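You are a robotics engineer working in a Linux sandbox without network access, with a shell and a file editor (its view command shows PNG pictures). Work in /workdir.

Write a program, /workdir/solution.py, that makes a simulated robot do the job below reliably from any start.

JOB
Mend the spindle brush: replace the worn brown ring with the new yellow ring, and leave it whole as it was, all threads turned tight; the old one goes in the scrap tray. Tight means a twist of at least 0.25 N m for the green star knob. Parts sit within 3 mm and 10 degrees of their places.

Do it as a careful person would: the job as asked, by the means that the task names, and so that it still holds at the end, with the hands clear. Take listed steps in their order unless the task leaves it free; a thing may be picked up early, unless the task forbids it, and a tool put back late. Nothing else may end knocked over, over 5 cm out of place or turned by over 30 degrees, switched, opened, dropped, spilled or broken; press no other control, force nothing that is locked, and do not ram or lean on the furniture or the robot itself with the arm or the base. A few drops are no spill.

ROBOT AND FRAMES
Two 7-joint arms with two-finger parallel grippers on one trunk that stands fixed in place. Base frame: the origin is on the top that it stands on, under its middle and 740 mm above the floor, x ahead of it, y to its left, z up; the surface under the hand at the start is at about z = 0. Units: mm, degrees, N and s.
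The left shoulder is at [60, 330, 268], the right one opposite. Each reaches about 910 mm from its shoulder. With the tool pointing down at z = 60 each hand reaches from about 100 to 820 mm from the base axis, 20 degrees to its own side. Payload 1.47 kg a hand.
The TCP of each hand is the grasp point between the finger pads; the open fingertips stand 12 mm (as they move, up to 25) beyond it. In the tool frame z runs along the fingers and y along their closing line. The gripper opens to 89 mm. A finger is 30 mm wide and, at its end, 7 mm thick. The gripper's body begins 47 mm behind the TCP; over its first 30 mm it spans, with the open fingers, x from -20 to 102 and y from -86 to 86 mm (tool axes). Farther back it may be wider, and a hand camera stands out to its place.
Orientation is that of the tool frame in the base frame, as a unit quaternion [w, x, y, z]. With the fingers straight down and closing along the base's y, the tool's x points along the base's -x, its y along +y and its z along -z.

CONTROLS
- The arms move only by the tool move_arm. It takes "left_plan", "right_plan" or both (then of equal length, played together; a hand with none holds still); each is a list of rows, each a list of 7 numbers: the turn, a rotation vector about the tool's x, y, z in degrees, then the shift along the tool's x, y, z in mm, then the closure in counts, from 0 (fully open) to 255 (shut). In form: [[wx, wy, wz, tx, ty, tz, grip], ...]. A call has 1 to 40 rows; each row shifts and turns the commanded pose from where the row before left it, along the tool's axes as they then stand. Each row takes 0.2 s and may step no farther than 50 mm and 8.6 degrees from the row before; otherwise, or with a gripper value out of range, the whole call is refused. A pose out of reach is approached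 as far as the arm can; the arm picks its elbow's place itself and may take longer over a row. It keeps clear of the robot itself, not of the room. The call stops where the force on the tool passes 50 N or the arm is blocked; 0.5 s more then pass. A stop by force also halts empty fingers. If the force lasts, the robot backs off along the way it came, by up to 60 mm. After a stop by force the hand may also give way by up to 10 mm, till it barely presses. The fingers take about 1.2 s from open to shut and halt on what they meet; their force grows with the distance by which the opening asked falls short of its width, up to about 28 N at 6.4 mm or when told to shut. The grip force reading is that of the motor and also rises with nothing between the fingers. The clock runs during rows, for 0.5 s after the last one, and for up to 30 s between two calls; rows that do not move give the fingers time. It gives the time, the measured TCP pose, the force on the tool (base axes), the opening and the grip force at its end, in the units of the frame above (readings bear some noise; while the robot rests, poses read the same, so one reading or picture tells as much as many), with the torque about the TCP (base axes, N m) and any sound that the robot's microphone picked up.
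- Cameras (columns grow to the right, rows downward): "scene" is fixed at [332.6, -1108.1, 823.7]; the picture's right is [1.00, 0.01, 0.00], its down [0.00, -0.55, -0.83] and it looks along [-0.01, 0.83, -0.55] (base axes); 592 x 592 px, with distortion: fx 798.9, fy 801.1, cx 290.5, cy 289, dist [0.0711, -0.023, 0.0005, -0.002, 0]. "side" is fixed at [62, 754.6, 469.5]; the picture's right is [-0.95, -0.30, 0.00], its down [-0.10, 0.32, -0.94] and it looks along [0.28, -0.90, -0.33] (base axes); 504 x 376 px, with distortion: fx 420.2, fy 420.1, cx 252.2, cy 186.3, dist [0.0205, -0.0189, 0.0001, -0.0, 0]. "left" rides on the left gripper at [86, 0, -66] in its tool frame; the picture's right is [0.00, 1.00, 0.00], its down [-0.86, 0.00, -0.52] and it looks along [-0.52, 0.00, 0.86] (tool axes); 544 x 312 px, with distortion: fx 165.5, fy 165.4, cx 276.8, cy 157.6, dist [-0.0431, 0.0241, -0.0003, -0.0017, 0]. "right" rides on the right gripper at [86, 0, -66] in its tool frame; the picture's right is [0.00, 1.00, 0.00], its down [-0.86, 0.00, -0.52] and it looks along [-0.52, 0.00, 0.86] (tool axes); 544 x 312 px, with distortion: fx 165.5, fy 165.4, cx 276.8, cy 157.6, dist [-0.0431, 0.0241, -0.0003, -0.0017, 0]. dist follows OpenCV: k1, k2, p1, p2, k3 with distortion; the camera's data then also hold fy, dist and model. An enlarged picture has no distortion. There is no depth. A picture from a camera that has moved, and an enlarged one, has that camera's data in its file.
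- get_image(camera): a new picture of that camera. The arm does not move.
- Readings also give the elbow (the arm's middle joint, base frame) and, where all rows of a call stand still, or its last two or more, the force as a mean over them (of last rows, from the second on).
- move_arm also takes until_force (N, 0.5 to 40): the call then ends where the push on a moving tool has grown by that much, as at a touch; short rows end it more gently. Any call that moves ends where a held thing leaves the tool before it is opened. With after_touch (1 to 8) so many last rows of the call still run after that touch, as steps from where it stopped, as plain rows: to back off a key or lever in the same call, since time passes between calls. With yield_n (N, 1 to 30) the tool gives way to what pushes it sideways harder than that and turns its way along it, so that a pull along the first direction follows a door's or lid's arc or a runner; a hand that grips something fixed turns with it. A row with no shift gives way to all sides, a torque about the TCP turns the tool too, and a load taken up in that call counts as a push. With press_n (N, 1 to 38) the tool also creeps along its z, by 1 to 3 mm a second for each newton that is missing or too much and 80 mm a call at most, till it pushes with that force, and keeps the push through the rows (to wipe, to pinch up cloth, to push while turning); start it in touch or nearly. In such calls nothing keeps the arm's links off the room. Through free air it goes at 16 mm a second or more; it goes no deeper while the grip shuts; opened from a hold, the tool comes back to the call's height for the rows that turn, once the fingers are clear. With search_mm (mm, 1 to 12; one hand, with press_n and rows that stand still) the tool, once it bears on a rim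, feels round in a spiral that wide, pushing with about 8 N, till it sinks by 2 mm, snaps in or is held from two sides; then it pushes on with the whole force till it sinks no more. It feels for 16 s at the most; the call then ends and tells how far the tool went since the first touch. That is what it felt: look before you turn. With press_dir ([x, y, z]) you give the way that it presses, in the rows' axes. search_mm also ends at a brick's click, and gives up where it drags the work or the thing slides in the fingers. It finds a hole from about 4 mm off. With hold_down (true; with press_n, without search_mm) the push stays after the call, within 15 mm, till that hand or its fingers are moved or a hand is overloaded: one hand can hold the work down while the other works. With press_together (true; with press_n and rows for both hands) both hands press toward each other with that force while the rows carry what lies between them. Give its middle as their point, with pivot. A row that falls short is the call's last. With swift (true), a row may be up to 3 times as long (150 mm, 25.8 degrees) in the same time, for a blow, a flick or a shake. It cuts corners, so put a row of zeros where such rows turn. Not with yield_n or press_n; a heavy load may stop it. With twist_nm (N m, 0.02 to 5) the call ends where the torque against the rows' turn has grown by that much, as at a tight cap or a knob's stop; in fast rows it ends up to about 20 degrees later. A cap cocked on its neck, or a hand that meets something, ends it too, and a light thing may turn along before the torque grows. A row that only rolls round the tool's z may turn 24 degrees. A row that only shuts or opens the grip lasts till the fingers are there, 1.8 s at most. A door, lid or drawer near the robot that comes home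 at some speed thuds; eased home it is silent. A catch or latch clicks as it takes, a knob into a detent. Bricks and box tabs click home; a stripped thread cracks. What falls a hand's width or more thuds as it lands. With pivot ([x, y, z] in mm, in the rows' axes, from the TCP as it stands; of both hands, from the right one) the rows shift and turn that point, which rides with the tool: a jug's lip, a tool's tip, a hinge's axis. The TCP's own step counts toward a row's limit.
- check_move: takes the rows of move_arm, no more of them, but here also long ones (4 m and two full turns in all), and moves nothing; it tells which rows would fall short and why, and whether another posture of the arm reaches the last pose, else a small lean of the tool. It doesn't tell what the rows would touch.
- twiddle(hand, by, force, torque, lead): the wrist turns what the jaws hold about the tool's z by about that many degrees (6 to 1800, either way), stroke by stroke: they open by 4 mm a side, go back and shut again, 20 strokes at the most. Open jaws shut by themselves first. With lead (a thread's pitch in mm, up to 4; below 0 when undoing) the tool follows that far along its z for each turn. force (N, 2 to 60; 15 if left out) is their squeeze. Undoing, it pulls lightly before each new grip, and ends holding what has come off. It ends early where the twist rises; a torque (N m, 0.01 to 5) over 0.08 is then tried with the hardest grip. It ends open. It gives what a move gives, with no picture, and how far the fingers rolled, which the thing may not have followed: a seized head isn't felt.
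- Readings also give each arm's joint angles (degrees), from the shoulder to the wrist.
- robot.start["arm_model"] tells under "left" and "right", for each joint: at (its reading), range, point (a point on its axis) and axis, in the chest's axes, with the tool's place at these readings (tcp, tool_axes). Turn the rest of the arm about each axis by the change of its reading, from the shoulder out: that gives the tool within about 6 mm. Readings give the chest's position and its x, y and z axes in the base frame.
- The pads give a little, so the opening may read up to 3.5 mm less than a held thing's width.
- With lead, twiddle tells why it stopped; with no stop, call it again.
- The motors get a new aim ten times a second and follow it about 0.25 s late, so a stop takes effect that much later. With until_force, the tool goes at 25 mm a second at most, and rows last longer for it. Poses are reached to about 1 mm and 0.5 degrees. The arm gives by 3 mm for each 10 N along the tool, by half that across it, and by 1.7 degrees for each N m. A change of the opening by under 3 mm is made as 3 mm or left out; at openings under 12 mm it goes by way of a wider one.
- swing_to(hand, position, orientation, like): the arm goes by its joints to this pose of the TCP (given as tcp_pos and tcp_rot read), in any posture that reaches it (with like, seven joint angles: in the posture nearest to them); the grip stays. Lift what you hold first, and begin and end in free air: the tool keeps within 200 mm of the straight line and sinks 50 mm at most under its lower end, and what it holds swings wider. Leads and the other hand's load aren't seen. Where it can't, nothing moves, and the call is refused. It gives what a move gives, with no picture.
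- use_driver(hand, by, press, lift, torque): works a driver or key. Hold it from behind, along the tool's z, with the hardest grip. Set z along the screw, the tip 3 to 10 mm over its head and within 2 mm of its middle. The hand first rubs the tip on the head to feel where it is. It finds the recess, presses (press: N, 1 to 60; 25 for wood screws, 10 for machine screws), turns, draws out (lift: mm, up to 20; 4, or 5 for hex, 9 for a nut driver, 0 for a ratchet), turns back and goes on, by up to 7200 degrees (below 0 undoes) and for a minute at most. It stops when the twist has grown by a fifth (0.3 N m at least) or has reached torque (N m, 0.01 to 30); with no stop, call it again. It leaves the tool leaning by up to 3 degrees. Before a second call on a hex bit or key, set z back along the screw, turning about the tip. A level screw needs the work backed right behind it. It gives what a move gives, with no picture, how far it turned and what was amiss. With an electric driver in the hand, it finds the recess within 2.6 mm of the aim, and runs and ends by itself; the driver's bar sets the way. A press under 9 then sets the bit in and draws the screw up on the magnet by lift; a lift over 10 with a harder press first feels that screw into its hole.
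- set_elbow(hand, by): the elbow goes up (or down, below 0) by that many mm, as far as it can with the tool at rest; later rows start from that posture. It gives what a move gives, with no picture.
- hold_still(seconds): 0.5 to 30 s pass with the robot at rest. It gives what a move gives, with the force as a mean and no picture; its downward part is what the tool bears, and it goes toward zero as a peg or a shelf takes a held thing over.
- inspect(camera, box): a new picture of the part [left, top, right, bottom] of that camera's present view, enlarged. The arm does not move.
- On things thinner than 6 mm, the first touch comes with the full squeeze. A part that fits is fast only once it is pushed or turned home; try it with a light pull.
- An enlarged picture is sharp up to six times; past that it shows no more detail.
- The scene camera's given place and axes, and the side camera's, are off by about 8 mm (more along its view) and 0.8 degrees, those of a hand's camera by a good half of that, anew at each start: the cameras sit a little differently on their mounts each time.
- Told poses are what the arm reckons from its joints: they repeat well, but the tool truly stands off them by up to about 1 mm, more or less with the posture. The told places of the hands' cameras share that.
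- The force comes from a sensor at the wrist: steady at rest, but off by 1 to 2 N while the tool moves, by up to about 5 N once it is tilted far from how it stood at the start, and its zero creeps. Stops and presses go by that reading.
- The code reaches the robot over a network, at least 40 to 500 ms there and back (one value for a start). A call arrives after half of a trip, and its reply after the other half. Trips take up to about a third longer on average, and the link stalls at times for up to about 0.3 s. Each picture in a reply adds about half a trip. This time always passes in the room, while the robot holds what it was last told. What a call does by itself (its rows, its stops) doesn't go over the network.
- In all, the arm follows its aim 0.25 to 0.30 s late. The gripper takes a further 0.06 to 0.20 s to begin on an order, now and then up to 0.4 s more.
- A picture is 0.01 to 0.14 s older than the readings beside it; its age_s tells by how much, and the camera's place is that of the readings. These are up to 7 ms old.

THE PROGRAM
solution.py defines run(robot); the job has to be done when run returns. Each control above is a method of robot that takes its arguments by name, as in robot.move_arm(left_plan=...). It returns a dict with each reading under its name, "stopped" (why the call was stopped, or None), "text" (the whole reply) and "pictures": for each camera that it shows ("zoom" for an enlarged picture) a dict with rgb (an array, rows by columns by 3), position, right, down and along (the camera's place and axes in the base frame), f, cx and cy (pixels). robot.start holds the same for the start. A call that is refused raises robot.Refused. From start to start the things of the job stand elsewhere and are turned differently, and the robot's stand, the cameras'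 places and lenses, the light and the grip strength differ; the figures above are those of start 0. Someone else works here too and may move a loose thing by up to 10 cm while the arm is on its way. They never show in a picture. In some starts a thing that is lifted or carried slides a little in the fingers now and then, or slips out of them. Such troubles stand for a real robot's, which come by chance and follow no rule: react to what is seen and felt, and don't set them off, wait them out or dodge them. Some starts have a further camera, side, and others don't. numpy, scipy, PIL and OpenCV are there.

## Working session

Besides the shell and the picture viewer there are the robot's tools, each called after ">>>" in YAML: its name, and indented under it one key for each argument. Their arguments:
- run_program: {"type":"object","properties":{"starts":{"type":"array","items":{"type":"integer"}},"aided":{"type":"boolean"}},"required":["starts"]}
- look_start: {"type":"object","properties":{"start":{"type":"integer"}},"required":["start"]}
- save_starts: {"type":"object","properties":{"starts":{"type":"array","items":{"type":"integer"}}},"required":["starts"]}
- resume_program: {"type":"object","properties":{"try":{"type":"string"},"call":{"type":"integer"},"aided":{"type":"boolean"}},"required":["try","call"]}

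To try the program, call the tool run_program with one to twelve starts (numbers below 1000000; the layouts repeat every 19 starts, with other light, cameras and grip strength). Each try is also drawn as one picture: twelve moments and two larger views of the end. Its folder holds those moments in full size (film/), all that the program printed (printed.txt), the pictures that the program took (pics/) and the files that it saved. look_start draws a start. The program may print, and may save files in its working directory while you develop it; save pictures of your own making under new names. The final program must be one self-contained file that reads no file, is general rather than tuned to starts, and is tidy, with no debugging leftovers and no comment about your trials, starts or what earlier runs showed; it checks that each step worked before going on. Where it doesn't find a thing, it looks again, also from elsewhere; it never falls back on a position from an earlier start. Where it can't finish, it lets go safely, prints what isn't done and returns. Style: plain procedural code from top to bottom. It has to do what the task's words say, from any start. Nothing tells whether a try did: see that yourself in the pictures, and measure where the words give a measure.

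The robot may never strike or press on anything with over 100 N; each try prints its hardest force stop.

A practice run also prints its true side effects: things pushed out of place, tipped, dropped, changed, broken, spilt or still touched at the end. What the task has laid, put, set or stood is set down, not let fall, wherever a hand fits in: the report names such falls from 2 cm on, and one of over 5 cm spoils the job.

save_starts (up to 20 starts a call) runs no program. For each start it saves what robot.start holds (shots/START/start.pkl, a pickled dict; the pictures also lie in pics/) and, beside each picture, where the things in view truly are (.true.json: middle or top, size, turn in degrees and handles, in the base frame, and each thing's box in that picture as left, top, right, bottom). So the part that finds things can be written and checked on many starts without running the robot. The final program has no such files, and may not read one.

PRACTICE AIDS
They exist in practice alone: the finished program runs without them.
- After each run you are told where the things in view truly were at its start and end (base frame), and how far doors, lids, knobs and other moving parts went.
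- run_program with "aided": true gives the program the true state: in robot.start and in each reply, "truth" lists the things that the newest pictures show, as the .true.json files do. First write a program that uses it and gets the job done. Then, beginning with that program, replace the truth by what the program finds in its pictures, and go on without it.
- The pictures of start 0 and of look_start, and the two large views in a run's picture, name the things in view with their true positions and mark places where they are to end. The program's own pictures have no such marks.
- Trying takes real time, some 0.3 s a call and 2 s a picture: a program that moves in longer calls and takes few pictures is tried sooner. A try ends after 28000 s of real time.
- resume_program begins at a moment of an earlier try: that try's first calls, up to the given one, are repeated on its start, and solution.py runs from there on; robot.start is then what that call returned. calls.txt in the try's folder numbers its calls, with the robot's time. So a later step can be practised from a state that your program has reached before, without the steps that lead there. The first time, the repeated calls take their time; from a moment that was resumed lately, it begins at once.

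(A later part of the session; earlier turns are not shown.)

>>> run_program:
  starts: [128,129,130,131,132,133,134,135,136,137,138,139]

```text
start 128: the program ran to its end; ended at 696 s after 342 calls; force stops 0; side effects: none; picture: runs/049_start128/film.png
truly, at the start (base frame, mm): black ring middle [223.0, 180.0, 32.0], turned -90.0 degrees; black ring middle [223.0, 180.0, 58.0], turned -90.0 degrees; yellow ring middle [71.0, 178.0, 8.0], turned -21.0 degrees; white ring middle [223.0, 180.0, 110.0], turned -90.0 degrees; white ring middle [223.0, 180.0, 136.0], turned -90.0 degrees; silver flange middle [223.0, 180.0, 149.0], turned -90.0 degrees; green star knob middle [223.0, 180.0, 164.0], turned -90.0 degrees; worn brown ring middle [223.0, 180.0, 84.0], turned -90.0 degrees; brush scrap top [250.0, 465.0, 4.0], turned -87.0 degrees; leaflet middle [523.0, 103.0, 133.0], turned -73.0 degrees; scrap tray middle [250.0, 465.0, 15.0], turned -87.0 degrees
truly, at the end (base frame, mm): black ring middle [223.0, 180.0, 32.0], turned -90.0 degrees; black ring middle [223.0, 180.0, 58.0], turned -90.0 degrees; red spacer middle [223.0, 180.0, 71.0], turned -90.0 degrees; yellow ring middle [223.0, 180.0, 84.0], turned 90.0 degrees; red spacer middle [224.0, 180.0, 97.0], turned -75.0 degrees; white ring middle [223.0, 180.0, 110.0], turned -90.0 degrees; red spacer middle [224.0, 180.0, 123.0], turned -105.0 degrees; white ring middle [223.0, 180.0, 136.0], turned -90.0 degrees; silver flange middle [223.0, 180.0, 149.0], turned -90.0 degrees; green star knob middle [223.0, 180.0, 164.0], turned 45.0 degrees; worn brown ring middle [254.0, 465.0, 12.0], turned 30.0 degrees; brush scrap top [250.0, 465.0, 4.0], turned -87.0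 degrees
The brush is mended and the worn ring is in the scrap tray.

start 129: the program ran to its end; ended at 893 s after 451 calls; force stops 0; side effects: none; picture: runs/049_start129/film.png
truly, at the start (base frame, mm): black ring middle [173.0, 180.0, 32.0], turned -90.0 degrees; red spacer middle [173.0, 180.0, 45.0], turned -90.0 degrees; black ring middle [173.0, 180.0, 58.0], turned -90.0 degrees; red spacer middle [173.0, 180.0, 71.0], turned -90.0 degrees; yellow ring middle [207.0, 65.0, 8.0], turned -177.0 degrees; red spacer middle [173.0, 180.0, 97.0], turned -90.0 degrees; white ring middle [173.0, 180.0, 110.0], turned -90.0 degrees; red spacer middle [173.0, 180.0, 123.0], turned -90.0 degrees; white ring middle [173.0, 180.0, 136.0], turned -90.0 degrees; silver flange middle [173.0, 180.0, 149.0], turned -90.0 degrees; green star knob middle [173.0, 180.0, 164.0], turned -90.0 degrees; worn brown ring middle [173.0, 180.0, 84.0], turned -90.0 degrees; brush scrap top [200.0, 465.0, 4.0], turned -87.0 degrees; scrap tray middle [200.0, 465.0, 15.0], turned -87.0 degrees; leaflet middle [557.0, 237.0, 133.0], turned -89.0 degrees
truly, at the end (base frame, mm): black ring middle [173.0, 180.0, 32.0], turned -90.0 degrees; red spacer middle [173.0, 180.0, 45.0], turned -90.0 degrees; black ring middle [173.0, 180.0, 58.0], turned -90.0 degrees; red spacer middle [173.0, 180.0, 71.0], turned -90.0 degrees; yellow ring middle [173.0, 180.0, 84.0], turned -91.0 degrees; red spacer middle [173.0, 179.0, 97.0], turned -71.0 degrees; white ring middle [173.0, 180.0, 110.0], turned 0.0 degrees; red spacer middle [173.0, 179.0, 123.0], turned -75.0 degrees; white ring middle [173.0, 180.0, 136.0], turned -90.0 degrees; silver flange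 middle [173.0, 179.0, 149.0], turned -90.0 degrees; green star knob middle [173.0, 180.0, 164.0], turned 141.0 degrees; worn brown ring middle [199.0, 467.0, 12.0], turned -30.0 degrees; brush scrap top [200.0, 465.0, 4.0], turned -87.0 degrees
The brush is mended and the worn ring is in the scrap tray.

start 130: the program ran to its end; ended at 714 s after 356 calls; force stops 0; side effects: none; picture: runs/049_start130/film.png
truly, at the start (base frame, mm): black ring middle [223.0, 80.0, 32.0], turned -90.0 degrees; black ring middle [223.0, 80.0, 58.0], turned -90.0 degrees; yellow ring middle [232.0, -274.0, 8.0], turned 52.0 degrees; white ring middle [223.0, 80.0, 110.0], turned -90.0 degrees; red spacer middle [223.0, 80.0, 123.0], turned -90.0 degrees; white ring middle [223.0, 80.0, 136.0], turned -90.0 degrees; silver flange middle [223.0, 80.0, 149.0], turned -90.0 degrees; green star knob middle [223.0, 80.0, 164.0], turned -90.0 degrees; worn brown ring middle [223.0, 80.0, 84.0], turned -90.0 degrees; brush scrap top [250.0, 365.0, 4.0], turned -87.0 degrees; leaflet middle [544.0, 184.0, 133.0], turned -98.0 degrees
truly, at the end (base frame, mm): black ring middle [223.0, 80.0, 32.0], turned -90.0 degrees; black ring middle [223.0, 80.0, 58.0], turned -90.0 degrees; yellow ring middle [223.0, 80.0, 84.0], turned 90.0 degrees; red spacer middle [223.0, 80.0, 97.0], turned -90.0 degrees; white ring middle [223.0, 80.0, 110.0], turned 91.0 degrees; red spacer middle [224.0, 80.0, 123.0], turned -90.0 degrees; white ring middle [223.0, 80.0, 136.0], turned -90.0 degrees; silver flange middle [223.0, 79.0, 149.0], turned -89.0 degrees; green star knob middle [223.0, 80.0, 164.0], turned 144.0 degrees; worn brown ring middle [249.0,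 369.0, 12.0], turned -45.0 degrees; brush scrap top [250.0, 365.0, 4.0], turned -87.0 degrees
The brush is mended and the worn ring is in the scrap tray.

start 131: the program ran to its end; ended at 759 s after 381 calls; force stops 0; side effects: none; picture: runs/049_start131/film.png
truly, at the start (base frame, mm): black ring middle [223.0, 30.0, 32.0], turned -90.0 degrees; black ring middle [223.0, 30.0, 58.0], turned -90.0 degrees; red spacer middle [223.0, 30.0, 71.0], turned -90.0 degrees; yellow ring middle [305.0, -133.0, 8.0], turned -106.0 degrees; white ring middle [223.0, 30.0, 110.0], turned -90.0 degrees; red spacer middle [223.0, 30.0, 123.0], turned -90.0 degrees; white ring middle [223.0, 30.0, 136.0], turned -90.0 degrees; silver flange middle [223.0, 30.0, 149.0], turned -90.0 degrees; green star knob middle [223.0, 30.0, 164.0], turned -90.0 degrees; worn brown ring middle [223.0, 30.0, 84.0], turned -90.0 degrees; brush scrap top [250.0, 315.0, 4.0], turned -87.0 degrees; leaflet middle [489.0, 36.0, 133.0], turned -86.0 degrees; scrap tray middle [250.0, 315.0, 15.0], turned -87.0 degrees
truly, at the end (base frame, mm): black ring middle [223.0, 30.0, 32.0], turned -90.0 degrees; black ring middle [223.0, 30.0, 58.0], turned -90.0 degrees; red spacer middle [223.0, 30.0, 71.0], turned -90.0 degrees; yellow ring middle [223.0, 30.0, 84.0], turned 89.0 degrees; red spacer middle [224.0, 29.0, 97.0], turned -105.0 degrees; white ring middle [223.0, 30.0, 110.0], turned -91.0 degrees; red spacer middle [224.0, 30.0, 123.0], turned -90.0 degrees; white ring middle [223.0, 30.0, 136.0], turned -90.0 degrees; silver flange middle [223.0, 30.0, 149.0], turned -90.0 degrees; green star knob middle [223.0, 30.0, 164.0], turned 45.0 degrees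; worn brown ring middle [252.0, 312.0, 12.0], turned -30.0 degrees; brush scrap top [250.0, 315.0, 4.0], turned -87.0 degrees
The brush is mended and the worn ring is in the scrap tray.

start 132: the program ran to its end; ended at 709 s after 347 calls; force stops 0; side effects: none; picture: runs/049_start132/film.png
truly, at the start (base frame, mm): black ring middle [223.0, 130.0, 32.0], turned -90.0 degrees; red spacer middle [223.0, 130.0, 45.0], turned -90.0 degrees; black ring middle [223.0, 130.0, 58.0], turned -90.0 degrees; red spacer middle [223.0, 130.0, 71.0], turned -90.0 degrees; yellow ring middle [250.0, -26.0, 8.0], turned 57.0 degrees; red spacer middle [223.0, 130.0, 97.0], turned -90.0 degrees; white ring middle [223.0, 130.0, 110.0], turned -90.0 degrees; red spacer middle [223.0, 130.0, 123.0], turned -90.0 degrees; white ring middle [223.0, 130.0, 136.0], turned -90.0 degrees; silver flange middle [223.0, 130.0, 149.0], turned -90.0 degrees; green star knob middle [223.0, 130.0, 164.0], turned -90.0 degrees; worn brown ring middle [223.0, 130.0, 84.0], turned -90.0 degrees; brush scrap top [250.0, 415.0, 4.0], turned -87.0 degrees; leaflet middle [508.0, 230.0, 133.0], turned -104.0 degrees; scrap tray middle [250.0, 415.0, 15.0], turned -87.0 degrees
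truly, at the end (base frame, mm): black ring middle [223.0, 130.0, 32.0], turned -90.0 degrees; red spacer middle [223.0, 130.0, 45.0], turned -90.0 degrees; black ring middle [223.0, 130.0, 58.0], turned -90.0 degrees; red spacer middle [224.0, 129.0, 71.0], turned -90.0 degrees; yellow ring middle [223.0, 130.0, 84.0], turned 90.0 degrees; red spacer middle [223.0, 130.0, 97.0], turned -45.0 degrees; white ring middle [223.0, 130.0, 110.0], turned -90.0 degrees; red spacer middle [223.0, 130.0, 123.0], turned -105.0 degrees; white ring middle [223.0, 130.0, 136.0], turned -90.0 degrees; silver flange middle [223.0, 130.0, 149.0], turned -90.0 degrees; green star knob middle [223.0, 130.0, 164.0], turned 127.0 degrees; worn brown ring middle [250.0, 417.0, 12.0], turned -45.0 degrees; brush scrap top [250.0, 415.0, 4.0], turned -87.0 degrees
The brush is mended and the worn ring is in the scrap tray.

start 133: the program ran to its end; ended at 633 s after 327 calls; force stops 0; side effects: none; picture: runs/049_start133/film.png
truly, at the start (base frame, mm): black ring middle [223.0, -120.0, 32.0], turned -90.0 degrees; black ring middle [223.0, -120.0, 58.0], turned -90.0 degrees; yellow ring middle [201.0, -216.0, 8.0], turned -39.0 degrees; white ring middle [223.0, -120.0, 110.0], turned -90.0 degrees; red spacer middle [223.0, -120.0, 123.0], turned -90.0 degrees; white ring middle [223.0, -120.0, 136.0], turned -90.0 degrees; silver flange middle [223.0, -120.0, 149.0], turned -90.0 degrees; green star knob middle [223.0, -120.0, 164.0], turned -90.0 degrees; worn brown ring middle [223.0, -120.0, 84.0], turned -90.0 degrees; brush scrap top [250.0, 165.0, 4.0], turned -87.0 degrees; leaflet middle [574.0, -201.0, 133.0], turned -94.0 degrees
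truly, at the end (base frame, mm): black ring middle [223.0, -120.0, 32.0], turned -90.0 degrees; black ring middle [223.0, -120.0, 58.0], turned -90.0 degrees; yellow ring middle [223.0, -120.0, 84.0], turned 0.0 degrees; white ring middle [223.0, -120.0, 110.0], turned -90.0 degrees; red spacer middle [223.0, -120.0, 123.0], turned -90.0 degrees; white ring middle [223.0, -120.0, 136.0], turned -90.0 degrees; silver flange middle [224.0, -120.0, 149.0], turned -90.0 degrees; green star knob middle [223.0, -120.0, 164.0], turned 138.0 degrees; worn brown ring middle [247.0, 165.0, 12.0], turned -90.0 degrees; brush scrap top [250.0, 165.0, 4.0], turned -87.0 degrees
The brush is mended and the worn ring is in the scrap tray.

start 134: the program ran to its end; ended at 702 s after 350 calls; force stops 0; side effects: none; picture: runs/049_start134/film.png
truly, at the start (base frame, mm): black ring middle [223.0, -120.0, 32.0], turned -90.0 degrees; black ring middle [223.0, -120.0, 58.0], turned -90.0 degrees; yellow ring middle [259.0, -17.0, 8.0], turned -35.0 degrees; white ring middle [223.0, -120.0, 110.0], turned -90.0 degrees; white ring middle [223.0, -120.0, 136.0], turned -90.0 degrees; silver flange middle [223.0, -120.0, 149.0], turned -90.0 degrees; green star knob middle [223.0, -120.0, 164.0], turned -90.0 degrees; worn brown ring middle [223.0, -120.0, 84.0], turned -90.0 degrees; brush scrap top [250.0, 165.0, 4.0], turned -87.0 degrees; leaflet middle [556.0, -96.0, 133.0], turned -100.0 degrees; scrap tray middle [250.0, 165.0, 15.0], turned -87.0 degrees
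truly, at the end (base frame, mm): black ring middle [223.0, -120.0, 32.0], turned -90.0 degrees; black ring middle [223.0, -120.0, 58.0], turned -90.0 degrees; red spacer middle [223.0, -120.0, 71.0], turned -90.0 degrees; yellow ring middle [223.0, -120.0, 84.0], turned -90.0 degrees; red spacer middle [224.0, -120.0, 97.0], turned -131.0 degrees; white ring middle [223.0, -120.0, 110.0], turned -90.0 degrees; red spacer middle [223.0, -121.0, 123.0], turned -135.0 degrees; white ring middle [223.0, -120.0, 136.0], turned -90.0 degrees; silver flange middle [224.0, -120.0, 149.0], turned -78.0 degrees; green star knob middle [223.0, -120.0, 164.0], turned 4.0 degrees; worn brown ring middle [252.0, 162.0, 12.0], turned -15.0 degrees; brush scrap top [250.0, 165.0, 4.0], turned -87.0 degrees
The brush is mended and the worn ring is in the scrap tray.

start 135: the program ran to its end; ended at 826 s after 380 calls; force stops 0; side effects: none; picture: runs/049_start135/film.png
truly, at the start (base frame, mm): black ring middle [223.0, -120.0, 32.0], turned -90.0 degrees; black ring middle [223.0, -120.0, 58.0], turned -90.0 degrees; yellow ring middle [114.0, -225.0, 8.0], turned 139.0 degrees; red spacer middle [223.0, -120.0, 97.0], turned -90.0 degrees; white ring middle [223.0, -120.0, 110.0], turned -90.0 degrees; red spacer middle [223.0, -120.0, 123.0], turned -90.0 degrees; white ring middle [223.0, -120.0, 136.0], turned -90.0 degrees; silver flange middle [223.0, -120.0, 149.0], turned -90.0 degrees; green star knob middle [223.0, -120.0, 164.0], turned -90.0 degrees; worn brown ring middle [223.0, -120.0, 84.0], turned -90.0 degrees; brush scrap top [250.0, 165.0, 4.0], turned -87.0 degrees; leaflet middle [505.0, 7.0, 133.0], turned -70.0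 degrees; scrap tray middle [250.0, 165.0, 15.0], turned -87.0 degrees
truly, at the end (base frame, mm): black ring middle [223.0, -120.0, 32.0], turned -90.0 degrees; black ring middle [223.0, -120.0, 58.0], turned -90.0 degrees; yellow ring middle [223.0, -120.0, 84.0], turned 0.0 degrees; red spacer middle [223.0, -120.0, 97.0], turned -74.0 degrees; white ring middle [223.0, -120.0, 110.0], turned -90.0 degrees; red spacer middle [223.0, -120.0, 123.0], turned -103.0 degrees; white ring middle [223.0, -120.0, 136.0], turned -90.0 degrees; silver flange middle [224.0, -120.0, 149.0], turned 150.0 degrees; green star knob middle [223.0, -120.0, 164.0], turned 126.0 degrees; worn brown ring middle [249.0, 168.0, 12.0], turned -106.0 degrees; brush scrap top [250.0, 165.0, 4.0], turned -87.0 degrees
The brush is mended and the worn ring is in the scrap tray.

start 136: the program ran to its end; ended at 770 s after 383 calls; force stops 0; side effects: none; picture: runs/049_start136/film.png
truly, at the start (base frame, mm): black ring middle [223.0, 130.0, 32.0], turned -90.0 degrees; red spacer middle [223.0, 130.0, 45.0], turned -90.0 degrees; black ring middle [223.0, 130.0, 58.0], turned -90.0 degrees; red spacer middle [223.0, 130.0, 71.0], turned -90.0 degrees; yellow ring middle [274.0, -61.0, 8.0], turned 77.0 degrees; red spacer middle [223.0, 130.0, 97.0], turned -90.0 degrees; white ring middle [223.0, 130.0, 110.0], turned -90.0 degrees; red spacer middle [223.0, 130.0, 123.0], turned -90.0 degrees; white ring middle [223.0, 130.0, 136.0], turned -90.0 degrees; silver flange middle [223.0, 130.0, 149.0], turned -90.0 degrees; green star knob middle [223.0, 130.0, 164.0], turned -90.0 degrees; worn brown ring middle [223.0, 130.0, 84.0], turned -90.0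 degrees; brush scrap top [250.0, 415.0, 4.0], turned -87.0 degrees; scrap tray middle [250.0, 415.0, 15.0], turned -87.0 degrees; leaflet middle [581.0, 30.0, 133.0], turned -88.0 degrees
truly, at the end (base frame, mm): black ring middle [223.0, 130.0, 32.0], turned -90.0 degrees; red spacer middle [223.0, 130.0, 45.0], turned -90.0 degrees; black ring middle [223.0, 130.0, 58.0], turned -90.0 degrees; red spacer middle [223.0, 130.0, 71.0], turned -90.0 degrees; yellow ring middle [223.0, 130.0, 84.0], turned 90.0 degrees; red spacer middle [223.0, 130.0, 97.0], turned -106.0 degrees; white ring middle [223.0, 130.0, 110.0], turned -90.0 degrees; red spacer middle [223.0, 129.0, 123.0], turned -105.0 degrees; white ring middle [223.0, 130.0, 136.0], turned -180.0 degrees; silver flange middle [223.0, 130.0, 149.0], turned -90.0 degrees; green star knob middle [223.0, 130.0, 164.0], turned 125.0 degrees; worn brown ring middle [249.0, 419.0, 12.0], turned -45.0 degrees; brush scrap top [250.0, 415.0, 4.0], turned -87.0 degrees
The brush is mended and the worn ring is in the scrap tray.

start 137: the program ran to its end; ended at 706 s after 359 calls; force stops 0; side effects: none; picture: runs/049_start137/film.png
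truly, at the start (base frame, mm): black ring middle [173.0, 130.0, 32.0], turned -90.0 degrees; black ring middle [173.0, 130.0, 58.0], turned -90.0 degrees; yellow ring middle [236.0, 42.0, 8.0], turned 146.0 degrees; red spacer middle [173.0, 130.0, 97.0], turned -90.0 degrees; white ring middle [173.0, 130.0, 110.0], turned -90.0 degrees; red spacer middle [173.0, 130.0, 123.0], turned -90.0 degrees; white ring middle [173.0, 130.0, 136.0], turned -90.0 degrees; silver flange middle [173.0, 130.0, 149.0], turned -90.0 degrees; green star knob middle [173.0, 130.0, 164.0], turned -90.0 degrees; worn brown ring middle [173.0, 130.0, 84.0], turned -90.0 degrees; brush scrap top [200.0, 415.0, 4.0], turned -87.0 degrees; scrap tray middle [200.0, 415.0, 15.0], turned -87.0 degrees
truly, at the end (base frame, mm): black ring middle [173.0, 130.0, 32.0], turned -90.0 degrees; black ring middle [173.0, 130.0, 58.0], turned -90.0 degrees; yellow ring middle [173.0, 130.0, 84.0], turned 90.0 degrees; red spacer middle [172.0, 130.0, 97.0], turned -90.0 degrees; white ring middle [173.0, 130.0, 110.0], turned -90.0 degrees; red spacer middle [173.0, 130.0, 123.0], turned -75.0 degrees; white ring middle [173.0, 130.0, 136.0], turned 180.0 degrees; silver flange middle [173.0, 130.0, 149.0], turned -75.0 degrees; green star knob middle [173.0, 130.0, 164.0], turned 127.0 degrees; worn brown ring middle [198.0, 418.0, 12.0], turned 0.0 degrees; brush scrap top [200.0, 415.0, 4.0], turned -87.0 degrees
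The brush is mended and the worn ring is in the scrap tray.

start 138: the program ran to its end; ended at 744 s after 346 calls; force stops 0; side effects: none; picture: runs/049_start138/film.png
truly, at the start (base frame, mm): black ring middle [223.0, 180.0, 32.0], turned -90.0 degrees; black ring middle [223.0, 180.0, 58.0], turned -90.0 degrees; yellow ring middle [83.0, 137.0, 8.0], turned -30.0 degrees; white ring middle [223.0, 180.0, 110.0], turned -90.0 degrees; white ring middle [223.0, 180.0, 136.0], turned -90.0 degrees; silver flange middle [223.0, 180.0, 149.0], turned -90.0 degrees; green star knob middle [223.0, 180.0, 164.0], turned -90.0 degrees; worn brown ring middle [223.0, 180.0, 84.0], turned -90.0 degrees; brush scrap top [250.0, 465.0, 4.0], turned -87.0 degrees; leaflet middle [567.0, 202.0, 133.0], turned -107.0 degrees
truly, at the end (base frame, mm): black ring middle [223.0, 180.0, 32.0], turned -90.0 degrees; black ring middle [223.0, 180.0, 58.0], turned -90.0 degrees; red spacer middle [223.0, 180.0, 71.0], turned -90.0 degrees; yellow ring middle [223.0, 180.0, 84.0], turned -180.0 degrees; red spacer middle [224.0, 180.0, 97.0], turned -165.0 degrees; white ring middle [223.0, 180.0, 110.0], turned -90.0 degrees; red spacer middle [224.0, 179.0, 123.0], turned -105.0 degrees; white ring middle [223.0, 180.0, 136.0], turned -90.0 degrees; silver flange middle [224.0, 180.0, 149.0], turned -90.0 degrees; green star knob middle [223.0, 180.0, 164.0], turned 38.0 degrees; worn brown ring middle [253.0, 464.0, 12.0], turned 30.0 degrees; brush scrap top [250.0, 465.0, 4.0], turned -87.0 degrees
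The brush is mended and the worn ring is in the scrap tray.

start 139: the program ran to its end; ended at 729 s after 356 calls; force stops 0; side effects: none; picture: runs/049_start139/film.png
truly, at the start (base frame, mm): black ring middle [223.0, 180.0, 32.0], turned -90.0 degrees; red spacer middle [223.0, 180.0, 45.0], turned -90.0 degrees; black ring middle [223.0, 180.0, 58.0], turned -90.0 degrees; red spacer middle [223.0, 180.0, 71.0], turned -90.0 degrees; yellow ring middle [56.0, 108.0, 8.0], turned 105.0 degrees; red spacer middle [223.0, 180.0, 97.0], turned -90.0 degrees; white ring middle [223.0, 180.0, 110.0], turned -90.0 degrees; red spacer middle [223.0, 180.0, 123.0], turned -90.0 degrees; white ring middle [223.0, 180.0, 136.0], turned -90.0 degrees; silver flange middle [223.0, 180.0, 149.0], turned -90.0 degrees; green star knob middle [223.0, 180.0, 164.0], turned -90.0 degrees; worn brown ring middle [223.0, 180.0, 84.0], turned -90.0 degrees; brush scrap top [250.0, 465.0, 4.0], turned -87.0 degrees; leaflet middle [484.0, 70.0, 133.0], turned -80.0 degrees; scrap tray middle [250.0, 465.0, 15.0], turned -87.0 degrees
truly, at the end (base frame, mm): black ring middle [223.0, 180.0, 32.0], turned -90.0 degrees; red spacer middle [223.0, 180.0, 45.0], turned -90.0 degrees; black ring middle [223.0, 180.0, 58.0], turned -90.0 degrees; red spacer middle [223.0, 180.0, 71.0], turned -90.0 degrees; yellow ring middle [223.0, 180.0, 84.0], turned 0.0 degrees; red spacer middle [223.0, 180.0, 97.0], turned -105.0 degrees; white ring middle [223.0, 180.0, 110.0], turned -91.0 degrees; red spacer middle [223.0, 180.0, 123.0], turned -120.0 degrees; white ring middle [223.0, 180.0, 136.0], turned -90.0 degrees; silver flange middle [223.0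, 179.0, 149.0], turned -90.0 degrees; green star knob middle [223.0, 180.0, 164.0], turned 30.0 degrees; worn brown ring middle [256.0, 464.0, 12.0], turned 31.0 degrees; brush scrap top [250.0, 465.0, 4.0], turned -87.0 degrees
The brush is mended and the worn ring is in the scrap tray.
```

```bash
cd /workdir && sed -n 520,1020p sol.py
```

```text
    face = places + [0, 0, thing.height * (1 if thing.kind in RINGS else 0.6)]
    shown = colour_map(picture, thing.colour, face)
    inner, outer = SIZES[thing.kind][2] / cell, thing.width / 2 / cell
    score = ring_mean(shown, inner, outer - 1 / cell) - ring_mean(shown, 1.15 * outer, 1.5 * outer)
    if inner * cell > 8:
        score -= 0.6 * ring_mean(shown, 0, 0.7 * inner)
    near = apart(places, around) <= span
    return places[near], score[near]


def outline(kind, yaw):
    """Points along each straight piece of a part's edges, and the pieces' normals."""
    points, normals = [], []
    for radius, angles, depth in EDGES[kind]:
        turns = [yaw + quarter + angle for quarter in range(0, 360, 90) for angle in angles]
        corners = np.array([radius * direction(turn) for turn in turns])
        for a, b in zip(corners, np.roll(corners, -1, 0)):
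            points.append(np.linspace(a, b, 8)[1:-1] + [0, 0, SIZES[kind][1] - depth])
            normals.append([(a + b) / np.linalg.norm(a + b)])
    return np.array(points), np.array(normals)


def edge_score(image, picture, kind, places, yaw, width):
    """How much of the part's outline shows as an edge, with its underside at each of the places."""
    points, normals = outline(kind, yaw)
    inside, outside = (
        sample(image, picture, places[:, None] + (points + s * normals).reshape(-1, 3))
        for s in (-width, width))
    step = (inside - outside).reshape(len(places), *points.shape).mean(2)
    contrast = np.linalg.norm(step * (2, 2, 1), axis=-1)
    return (contrast / (contrast + 0.15)).mean(1)


def ring_yaw(picture, place):
    """The turn of a ring's square hole, told by the twelve-sided rim of its dark hub."""
    turns, radii = np.arange(0, 360, 2), np.arange(11, 17.5, 0.05)
    rays = np.array([direction(turn) for turn in turns])
    red = cv2.GaussianBlur(picture.rgb[..., 0].astype(np.float32), (0, 0), 1)
    strip = sample(red, picture, place + [0, 0, SIZES["white"][1]] + radii[:, None, None] * rays)
    strip = cv2.GaussianBlur(np.log(strip + 20), (0, 0), 0.6, sigmaY=3)
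    rim = radii[np.argmax(np.gradient(strip, axis=0), axis=0)]
    yaws = np.arange(-45, 45, 0.5)
    off = abs(wrap(turns - yaws[:, None], 90))
    misfit = rim - np.where(off < 20, 13.63 / np.cos(np.radians(off)),
                            14.16 / np.cos(np.radians(off - 32.5)))
    # Take out the errors of size and centre, giving less and less weight to stray points.
    basis = np.column_stack([rays[:, :2], np.ones(len(turns))])
    left = misfit - np.median(misfit, axis=1, keepdims=True)
    for tolerance in (1, 0.6, 0.4, 0.25, 0.15):
        weighted = basis.T / (1 + (left[:, None] / tolerance) ** 2) ** 2
        errors = np.linalg.solve(weighted @ basis, weighted @ misfit[:, :, None])
        left = misfit - (basis @ errors)[:, :, 0]
    return yaws[np.argmax((1 / (1 + (left / 0.15) ** 2)).sum(1))]


def fit_edges(picture, kind, place, span, depth=0):
    """Fit a part's outline near the place; returns the place, its yaw and the score (0 to 1).

    With depth, the place may also move that far along the line of sight.
    """
    sight = place + [0, 0, SIZES[kind][1]] - true_camera(picture)[0]
    scale = picture.lens["f"] / (sight @ picture.axes[:, 2])
    yaw = 0
    for step, width in ((0.8, 1.1), (0.4, 0.7), (0.2, 0.45), (0.08, 0.4)):
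        image = colours(picture, 0.6 * width * scale)
        shifts = np.arange(-round(span / step), round(span / step) + 1) * step
        tries = place + np.stack(np.meshgrid(shifts, shifts, [0.0]), -1).reshape(-1, 3)
        place = tries[np.argmax(edge_score(image, picture, kind, tries, yaw, width))]
        if depth:
            tries = place + np.linspace(-depth, depth, 21)[:, None] * sight / abs(sight[2])
            place = tries[np.argmax(edge_score(image, picture, kind, tries, yaw, width))]
        if kind in RINGS:
            yaw = ring_yaw(picture, place)
        span, depth = 3 * step / 2, depth / 2
    return place, yaw, edge_score(image, picture, kind, place[None], yaw, width)[0]


def measure(picture, part, around, span, depth=0):
    """Find the part within span of a place, by colour and then by its edges; None if not there."""
    places, scores = likeness(picture, part, around, span)
    if scores.max() < 0.35:
        return None
    place, yaw, score = fit_edges(picture, part.kind, places[np.argmax(scores)], 5, depth)
    return (place, yaw) if score > 0.25 else None


# ---------------------------------------------------------------- finding things

def viewpoints():
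    """Hands and poses from which their cameras look straight down on the table from high up.

    The first two lie between the shoulders; the others are given only where the wrist is known
    to be clear of the walls.
    """
    hands = sorted(SIDE, key=lambda hand: SIDE[hand] * pose(hand)[0][1])
    for turn in (-35, 5, 40):
        for hand in hands:
            s = SIDE[hand]
            position = [60, 330 * s, 450] + 244 * direction(s * turn)
            facing = attitude(s * (turn - 135), 31)
            if turn < 0 or wall_gap(position - 247 * facing[:, 2]) > 75:
                yield hand, (position, facing)


def map_table(pictures):
    """Note where the table is bare, and how far each point is from large things and its edges."""
    shown = np.max([colour_map(p, "table", GRID) for p in pictures], axis=0) > 0.5
    # Walls and floor may have specks of the same colour; the table is the largest patch.
    shown = cv2.morphologyEx(shown.astype(np.uint8), cv2.MORPH_OPEN, np.ones((3, 3), np.uint8))
    patches = cv2.connectedComponents(shown, connectivity=4)[1]
    job.bare = patches == np.argmax(np.bincount(patches[patches > 0]))
    edges = ConvexHull(GRID[job.bare][:, :2]).equations
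    job.walls = edges[edges[:, 0] > -0.35]
    covered = (~job.bare).astype(np.uint8)
    disc = cv2.getStructuringElement(cv2.MORPH_ELLIPSE, (21, 21))
    large = cv2.morphologyEx(covered, cv2.MORPH_OPEN, disc)
    large = cv2.dilate(large, np.ones((7, 7), np.uint8)) & covered
    job.room = CELL * (cv2.distanceTransform(1 - large, cv2.DIST_L2, 5)
                       - cv2.distanceTransform(large, cv2.DIST_L2, 5))


def unobscured(picture, places):
    """Which of the places the camera sees past the robot and the spindle."""
    balls = [trunk_balls()]
    for hand in SIDE:
        centres, radii = arm_balls(hand, np.array([picture.reading[hand + "_joint angles"]]), 0)
        count = 16 if hand == picture.hand else None
        balls.append((centres[0, :count], radii[:count]))
    if job.axis is not None:
        balls.append(([at_height(job.axis, z) for z in range(40, 170, 15)], [24] * 9))
    centres = np.vstack([b[0] for b in balls]) - picture.position
    rays = places - picture.position
    rays /= np.linalg.norm(rays, axis=1, keepdims=True)
    along = np.maximum(rays @ centres.T, 0)
    return ((centres ** 2).sum(1) - along ** 2 > np.hstack([b[1] for b in balls]) ** 2).all(1)


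def floor_at(place):
    """The height of what a loose part would lie on there."""
    if job.tray.place is not None and apart(place, job.tray.place) < 60:
        return TRAY_FLOOR
    return PLATE_TOP if apart(place, job.axis) < 58 else 0


def spot(picture, thing, misses=()):
    """Look for a loose thing anywhere in a wide picture; tells whether its place is now known."""
    places, scores = likeness(picture, thing, np.array([250.0, 0, 0]), 700)
    places, scores = places[scores > 0.4], scores[scores > 0.4]
    taken = [t.place for t in job.things if t.place is not None and t is not thing
             and not t.mounted and t.kind != "tray" and thing.kind != "tray"]
    possible = (room_at(places) > 5) & unobscured(picture, places + [0, 0, thing.height])
    possible &= sum(apart(places, place) < 25 for place in [*taken, *taken, *misses]) < 2
    if not possible.any():
        return False
    place = places[possible][np.argmax(scores[possible])]
    thing.place = at_height(place, 0 if thing.kind == "tray" else floor_at(place))
    thing.yaw, thing.mounted = None, False
    return True


def search(thing, hand, misses=()):
    """Look for a loose thing from where the hand is, then from all viewpoints of both hands."""
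    thing.place = None
    rise(hand)
    if spot(wide_picture(hand), thing, misses):
        return True
    for looker, view in sorted(viewpoints(), key=lambda entry: entry[0] != hand):
        if reach(looker, view) and spot(wide_picture(looker), thing, misses):
            return True
    return False


def survey():
    """Look over the table until the spindle is found; returns the pictures."""
    for hand in SIDE:
        set_opening(hand, 0)
    pictures, views = [], viewpoints()
    for first in views:
        for hand, view in [first] if pictures else [first, next(views)]:
            travel(hand, view)
        for hand in SIDE:
            pictures.append(wide_picture(hand))
            middle = sample(pictures[-1].rgb, pictures[-1], GRID[45:85, 70:130])
            job.table_colour.setdefault(hand, np.median(middle, (0, 1)))
        map_table(pictures)
        above = np.array([250.0, 0, job.knob.seat])
        found = [likeness(picture, job.knob, above, 600) for picture in pictures[-2:]]
        places = found[0][0]
        scores = sum(ring[1] for ring in found) * (room_at(places) > 60)
        if scores.max() > 0.55:
            job.axis = at_height(places[np.argmax(scores)], 0)
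            return pictures
    raise RuntimeError("the spindle's knob is nowhere to be seen")


def find_loose_things(pictures):
    """Place the tray and the yellow ring by the survey's pictures, or else search for them."""
    map_table(pictures)
    nearest = sorted(pictures[-2:], key=lambda picture: apart(picture.position, job.axis))
    for thing in (job.tray, job.yellow):
        if not any(spot(picture, thing) for picture in nearest) and not search(thing, "left"):
            raise RuntimeError(f"the {thing.name} is nowhere to be seen")


# ---------------------------------------------------------------- choosing how to work

def choose_rest():
    """For each arm, a pose high above the table, well away from the spindle and the walls."""
    radii, turns = np.transpose(list(product((300, 250, 200), range(-15, 91, 15))))
    for hand, s in SIDE.items():
        places = [60, 330 * s, 470] + radii[:, None] * [direction(s * turn) for turn in turns]
        best = np.argmax(np.minimum(380, apart(places, job.axis)) + np.minimum(60, room_at(places))
                         + 3 * np.minimum(130, wall_gap(places)) + radii / 10)
        job.rest_poses[hand] = (places[best], attitude(s * (turns[best] - 135), 0))
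        job.rest_angles[hand] = inverse(hand, [job.rest_poses[hand]])[0][0]


def roll_range(hand):
    """The lowest heading and the angle through which the upright hand can turn over the knob."""
    poses = [grip_pose(job.knob, at_height(job.axis, z), h, 0)
             for h in HEADINGS for z in (job.knob.seat, CARRY)]
    free = ease(hand, poses, 70, ["spindle"]).reshape(len(HEADINGS), 2).min(1) > 6
    wrist = inverse(hand, poses[::2])[0][:, 6]
    free &= abs(wrist) < 165
    runs = [np.argmin(np.roll(free, -i)) for i in range(len(free))]
    return HEADINGS[np.argmax(runs)], 15 * (max(runs) - 1)


def choose_stance(hands):
    """Choose one of the hands, and its heading, for the work at the spindle."""
    ring, best = job.yellow, 0
    way = ((ring.seat, 0), (150, 0), (CARRY, 0), (CARRY, 50))
    for hand in hands:
        poses = [grip_pose(ring, at_height(job.axis, z) - back * direction(h), h, LEAN)
                 for h in HEADINGS for z, back in way]
        eases = ease(hand, poses, 75, ["spindle"]).reshape(len(HEADINGS), -1).min(1)
        first, stroke = roll_range(hand)
        to_tray = grip_ease(hand, job.brown, at_height(job.tray.place, TRAY_FLOOR), HEADINGS, LEAN)
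        to_ring = grip_ease(hand, ring, ring.place, HEADINGS, LEAN)
        merit = min(eases.max(), 35) + stroke / 20
        merit += 8 * (to_tray.max() > 2) + 8 * (to_ring.max() > 3)
        if eases.max() > 4 and stroke >= 60 and merit > best:
            best, job.hand, job.heading = merit, hand, HEADINGS[np.argmax(eases)]
            job.first_heading, job.stroke = first, stroke
    if not best:
        raise RuntimeError("neither arm has room to work at the spindle")


def calibrate(hand):
    """Find how the hand's camera sits on its mount, from views of the knob on the spindle."""
    seat, pictures, used = at_height(job.axis, job.knob.seat), [], []
    for tilt, ahead, aside, z in ((0, 0, 0, 240),) * 3 + (
            (LEAN, 0, 0, 235), (LEAN, -65, 35, 240), (LEAN, -20, -40, 235), (LEAN, -35, 0, 325)):
        views = [(at_height(seat, z) + ahead * direction(h) + aside * direction(h + 90),
                  attitude(h, tilt)) for h in HEADINGS]
        if tilt:
            merit = -abs(wrap(HEADINGS - (job.heading if hand == job.hand else heading_of(hand))))
        else:
            merit = np.min([abs(wrap(HEADINGS - h)) for h in used or [job.heading]], axis=0)
            merit = -abs(merit - 120)
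        free = ease(hand, views, 75) > 12
        for index in [i for i in np.argsort(-merit, kind="stable") if free[i]][:5:2]:
            if reach(hand, views[index]):
                if not pictures:
                    set_opening(hand, 75)
                pictures.append(close_up(hand, seat + [0, 0, 15], 80 if pictures else 110))
                used.append(HEADINGS[index])
                break
    for _ in range(2):
        seat, agreeing = solve_mount(pictures, seat) if pictures else (seat, 0)
    if agreeing >= 4:
        job.axis = at_height(seat, 0)
    elif hand == job.hand:
        raise RuntimeError("the views of the knob do not agree")
    else:
        job.mount_error[hand] = np.zeros(6)


def solve_mount(pictures, seat):
    """Fit the camera's mount and the knob's place; returns it and how many pictures agree."""
    hand, top = pictures[0].hand, [0, 0, job.knob.height]
    seen = []
    for picture in pictures:
        found = measure(picture, job.knob, seat, 30, depth=14)
        if found:
            distance = np.linalg.norm(found[0] + top - true_camera(picture)[0])
            seen.append((picture, project(picture, found[0] + top), distance))

    def misfit(values):
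        knob = at_height(values[6:], seat[2]) + top
        terms = [values[:3] / 15, values[3:6] / 1.5, (knob - seat)[:2] / 100]
        for picture, pixel, distance in seen:
            reckoned = np.linalg.norm(knob - true_camera(picture, values)[0])
            terms.append((project(picture, knob, values) - pixel) * reckoned / picture.lens["f"])
            terms.append([(reckoned - distance) / 10])
        return np.concatenate(terms)

    fit = least_squares(misfit, [*job.mount_error[hand], *seat[:2]], loss="soft_l1")
    job.mount_error[hand] = fit.x[:6]
    return at_height(fit.x[6:], seat[2]), (np.hypot(fit.fun[8::3], fit.fun[9::3]) < 2).sum()


def grips_for_mounting(part):
    """Hand, headings and tilt with which the part can go straight onto the spindle."""
    if part.kind == "knob":
        return job.hand, HEADINGS, 0
    if part.kind in RINGS and part.yaw is not None:
        return job.hand, job.heading + part.yaw - job.shaft_yaw + np.arange(0, 360, 90), LEAN
    return job.hand, HEADINGS, LEAN


def all_grips():
    """Every hand, heading and tilt, ending with finer steps for parts in cramped places."""
    hands = (job.hand, OTHER[job.hand])
    return ([(hand, HEADINGS, tilt) for tilt in TILTS for hand in hands]
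            + [(hand, np.arange(-180, 180, 5), tilt) for tilt in (-32, LEAN, 45) for hand in hands])


def choose_grip(part, place, options):
    """Of the options (hand, headings, tilt), the first if it has room there, else a roomy one."""
    best, grip, enough = 2, None, 4.5
    for hand, headings, tilt in options:
        eases = np.minimum(grip_ease(hand, part, place, headings, tilt), 15)
        for tried, blocked in job.blocked_grips:
            if apart(tried, place) < 15 and blocked[::2] == (hand, tilt):
                eases[abs(wrap(headings - blocked[1])) < 10] = 0
        if eases.max() > best:
            wrist = inverse(hand, [grip_pose(part, place, h, tilt) for h in headings])[0][:, 6]
            turn = abs(wrist - job.reading[hand + "_joint angles"][6])
            merit = (eases - 2) * (1 - turn / 600)
            best, grip = eases.max(), (hand, headings[np.argmax(merit)], tilt)
        if best > enough:
            break
        enough = 12
    return grip


def free_place(part, hand, tilts, taker):
    """A bare patch near the spindle and a heading: this hand can lay the part there at each of
    the tilts, and the taker can grip it."""
    free = (ring_mean(job.bare.astype(np.float32), 0, 40 / CELL) > 0.97) & (job.room > 75)
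    for centre, middle, half, _ in lumps([part.name]):
        free &= apart(GRID, centre) > middle + half + 62
    for place, _ in job.blocked_grips:
        free &= apart(GRID, place) > 60
    places = GRID[::3, ::3][free[::3, ::3]]
    column = np.minimum(apart(places, (60, 330)), apart(places, (60, -330)))
    cramped = np.maximum(0, 140 - places[:, 0]) + np.maximum(0, 220 - column)
    places = places[np.argsort(apart(places, job.axis) + 2 * cramped)][:150]
    headings = job.heading + HEADINGS[::2]
    best = (3, None)
    for count, place in enumerate(places):
        eases = np.min([grip_ease(hand, part, place, headings, tilt) for tilt in tilts], axis=0)
        if eases.max() > best[0]:
            taken = grip_ease(taker, part, place, headings, 0 if part.kind == "knob" else LEAN)
            # A ring may come to lie at any turn, so one side of four must be in reach for each.
            taken = taken.reshape(4, 3).max(0).min() if part.kind in RINGS else taken.max()
            if taken > best[0]:
                best = (min(eases.max(), taken), place, headings[eases >= min(eases.max(), 8)])
        if best[0] > max(8, 20 - count / 5):
            break
    if best[1] is None:
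        raise RuntimeError(f"there is no room to lay down the {part.name}")
    return best[1], choose_grip(part, best[1], [(hand, best[2], tilts[0])])[1]


# ---------------------------------------------------------------- taking and laying down

def look_for(part, hand, misses=()):
    """Find a part that has left the fingers: on the spindle, or else on the table."""
    job.held = None
    set_opening(hand, part.width + 20)
    rise(hand)
    lost_at = pose(hand)[0]
    if apart(lost_at, job.axis) < 70 and on_spindle(part):
        return
    if lay_flat(part, lost_at, misses):
        return
    if search(part, hand, misses):
        lay_flat(part, part.place, misses)
    elif not on_spindle(part):
        # It may have rolled away on its edge, which shows only from close by.
        places = GRID[::20, ::20][((job.room > 70) & (apart(GRID, job.axis) < 350))[::20, ::20]]
        places = places[np.argsort(apart(places, lost_at))]
        if not any(lay_flat(part, place, misses) for place in places):
            raise RuntimeError(f"the {part.name} is lost")


def lay_flat(part, place, misses):
    """Look for the part around a place, pushing it over if it is on its edge; True if it lies."""
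    for _ in range(6):
        patch = patch_below(part, place, misses)
        if not patch:
            return False
        middle, faces = patch
        overhead, place = apart(middle, place) < 40, at_height(middle, floor_at(middle))
        if overhead and faces is None:
            part.place, part.yaw, part.mounted = place, None, False
            return True
        if overhead and not push_over(part, place, faces):
            return False
    return False


def patch_below(part, place, misses):
    """Look straight down for a stray patch of the part's colour and size near the place.

    Returns its middle and, if it is as narrow as a part on its edge, the heading that it faces.
    """
    views = [(at_height(place, 245) - 40 * direction(h), attitude(h, 31)) for h in HEADINGS]
    for hand in (job.hand, OTHER[job.hand]):
        eases = ease(hand, views, 88)
        if eases.max() > 6 and reach(hand, views[np.argmax(eases)]):
            break
    else:
        return None
    set_opening(hand, 88)
    picture = close_up(hand, at_height(place, 0), 330)
    steps = np.arange(-150, 150)
    points = np.stack(np.meshgrid(steps, steps, [0.0]), -1)[:, :, 0]
    points += at_height(place, part.height)
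    shown = (colour_map(picture, part.colour, points) > 0.5) & (room_at(points) > 10)
    shown[shown] = unobscured(picture, points[shown])
    for other in job.things:
        if other is not part and other.colour == part.colour and other.place is not None:
            shown &= other.mounted | (apart(points, other.place) > other.width / 2 + 6)
    shown = cv2.morphologyEx(shown.astype(np.uint8), cv2.MORPH_CLOSE, np.ones((3, 3), np.uint8))
    blobs = cv2.findContours(shown, cv2.RETR_EXTERNAL, cv2.CHAIN_APPROX_SIMPLE)[0]
    for blob in sorted(blobs, key=cv2.contourArea, reverse=True):
        centre, sides, turn = cv2.minAreaRect(blob)
        middle = points[0, 0] + [*centre, 0]
        narrow, wide = sorted(sides)
        lying = narrow > 0.7 * wide
        fits = (0.8 if lying else 0.5) < wide / part.width < 1.5 and narrow > 0.75 * part.height
        solid = cv2.contourArea(blob) > 0.6 * narrow * wide
        if fits and solid and sum(apart(middle, miss) < 25 for miss in misses) < 2:
            return middle, None if lying else turn + 90 * (sides[0] > sides[1])
    return None


def push_over(part, foot, faces):
    """Topple a part from its edge with the back of a finger; False if there is no room."""
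    best = (3, None)
    for hand, tilt, way, side in product(SIDE, (0, LEAN, -30), (faces, faces + 180), (90, -90)):
        facing = attitude(way + side, tilt)
        touch = foot + [0, 0, 0.7 * part.width] - facing @ [-15 * np.sign(tilt), 0, fingertip(0)]
        start, end, beyond = (touch + ahead * direction(way) for ahead in (
            -part.height / 2 - 20, part.height / 2 + 5, part.width))
        poses = [(place, facing) for place in (at_height(start, CARRY), start, end, beyond)]
        merit = min(ease(hand, poses, 0, [part.name]).min(), 20 if tilt else 25)
        if merit > best[0]:
            best = (merit, hand, poses)
    if not best[1] or not reach(best[1], best[2][0]):
        return False
    _, hand, (_, start, end, _) = best
    set_opening(hand, 0)
    move(hand, at_height(start[0], 110))
    if lower(hand, *start, 6) < 3:
        move(hand, *end, step=5, until_force=8)
    rise(hand)
    return True


def on_spindle(part):
    """Look whether the part is on the spindle: on its seat, or caught higher up."""
    if not reach(job.hand, grip_pose(job.yellow, at_height(job.axis, CARRY), job.heading, LEAN)):
        return False
    set_opening(job.hand, 80)
    seat, is_ring = at_height(job.axis, part.seat), part.kind in RINGS
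    picture = close_up(job.hand, seat + [0, 0, 20], 90)
    # The topmost part's colour shows next to the shaft; there a ring's hub hides the spacer.
    band = seat + [0, 0, part.height] + [[12 * direction(heading) for heading in HEADINGS]]
    if (colour_map(picture, "spacer" if is_ring else part.colour, band).mean() > 0.35) == is_ring:
        return False
    places = np.array([at_height(seat, z) for z in range(part.seat, STUD_TOP + 2)])
    scores = edge_score(colours(picture, 1.5), picture, part.kind, places, job.shaft_yaw, 0.7)
    higher = places[np.argmax(scores)]
    seated, caught = (fit_edges(picture, part.kind, place, 2.4)[2] for place in (seat, higher))
    if max(seated, caught) < 0.5:
        return False
    part.place, part.mounted = higher if caught > seated + 0.06 else seat, True
    return True


def close_on(part, hand, heading, tilt):
    """Go down around the part, grip it and lift it; tells whether the hand then holds it."""
    position, facing = grip_pose(part, part.place, heading, tilt)
    if lower(hand, position, facing, 8) > 12 or apart(pose(hand)[0], position) > 4:
        job.blocked_grips.append((part.place, (hand, heading, tilt)))
        return False
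    if part.mounted and part.kind == "knob":
        # Fingers that shut on the star may turn it into its thread.
        return undo_knob(0)
    if part.mounted and part.kind == "white":
        note_shaft(part)
    set_opening(hand, 0)
    if not holds(hand, part):
        return False
    job.held = SimpleNamespace(part=part, hand=hand, heading=heading, tilt=tilt, yaw=part.yaw,
                               offset=facing.T @ (part.place - pose(hand)[0]) * (1, 0, 1))
    part.place, part.mounted = None, False
```

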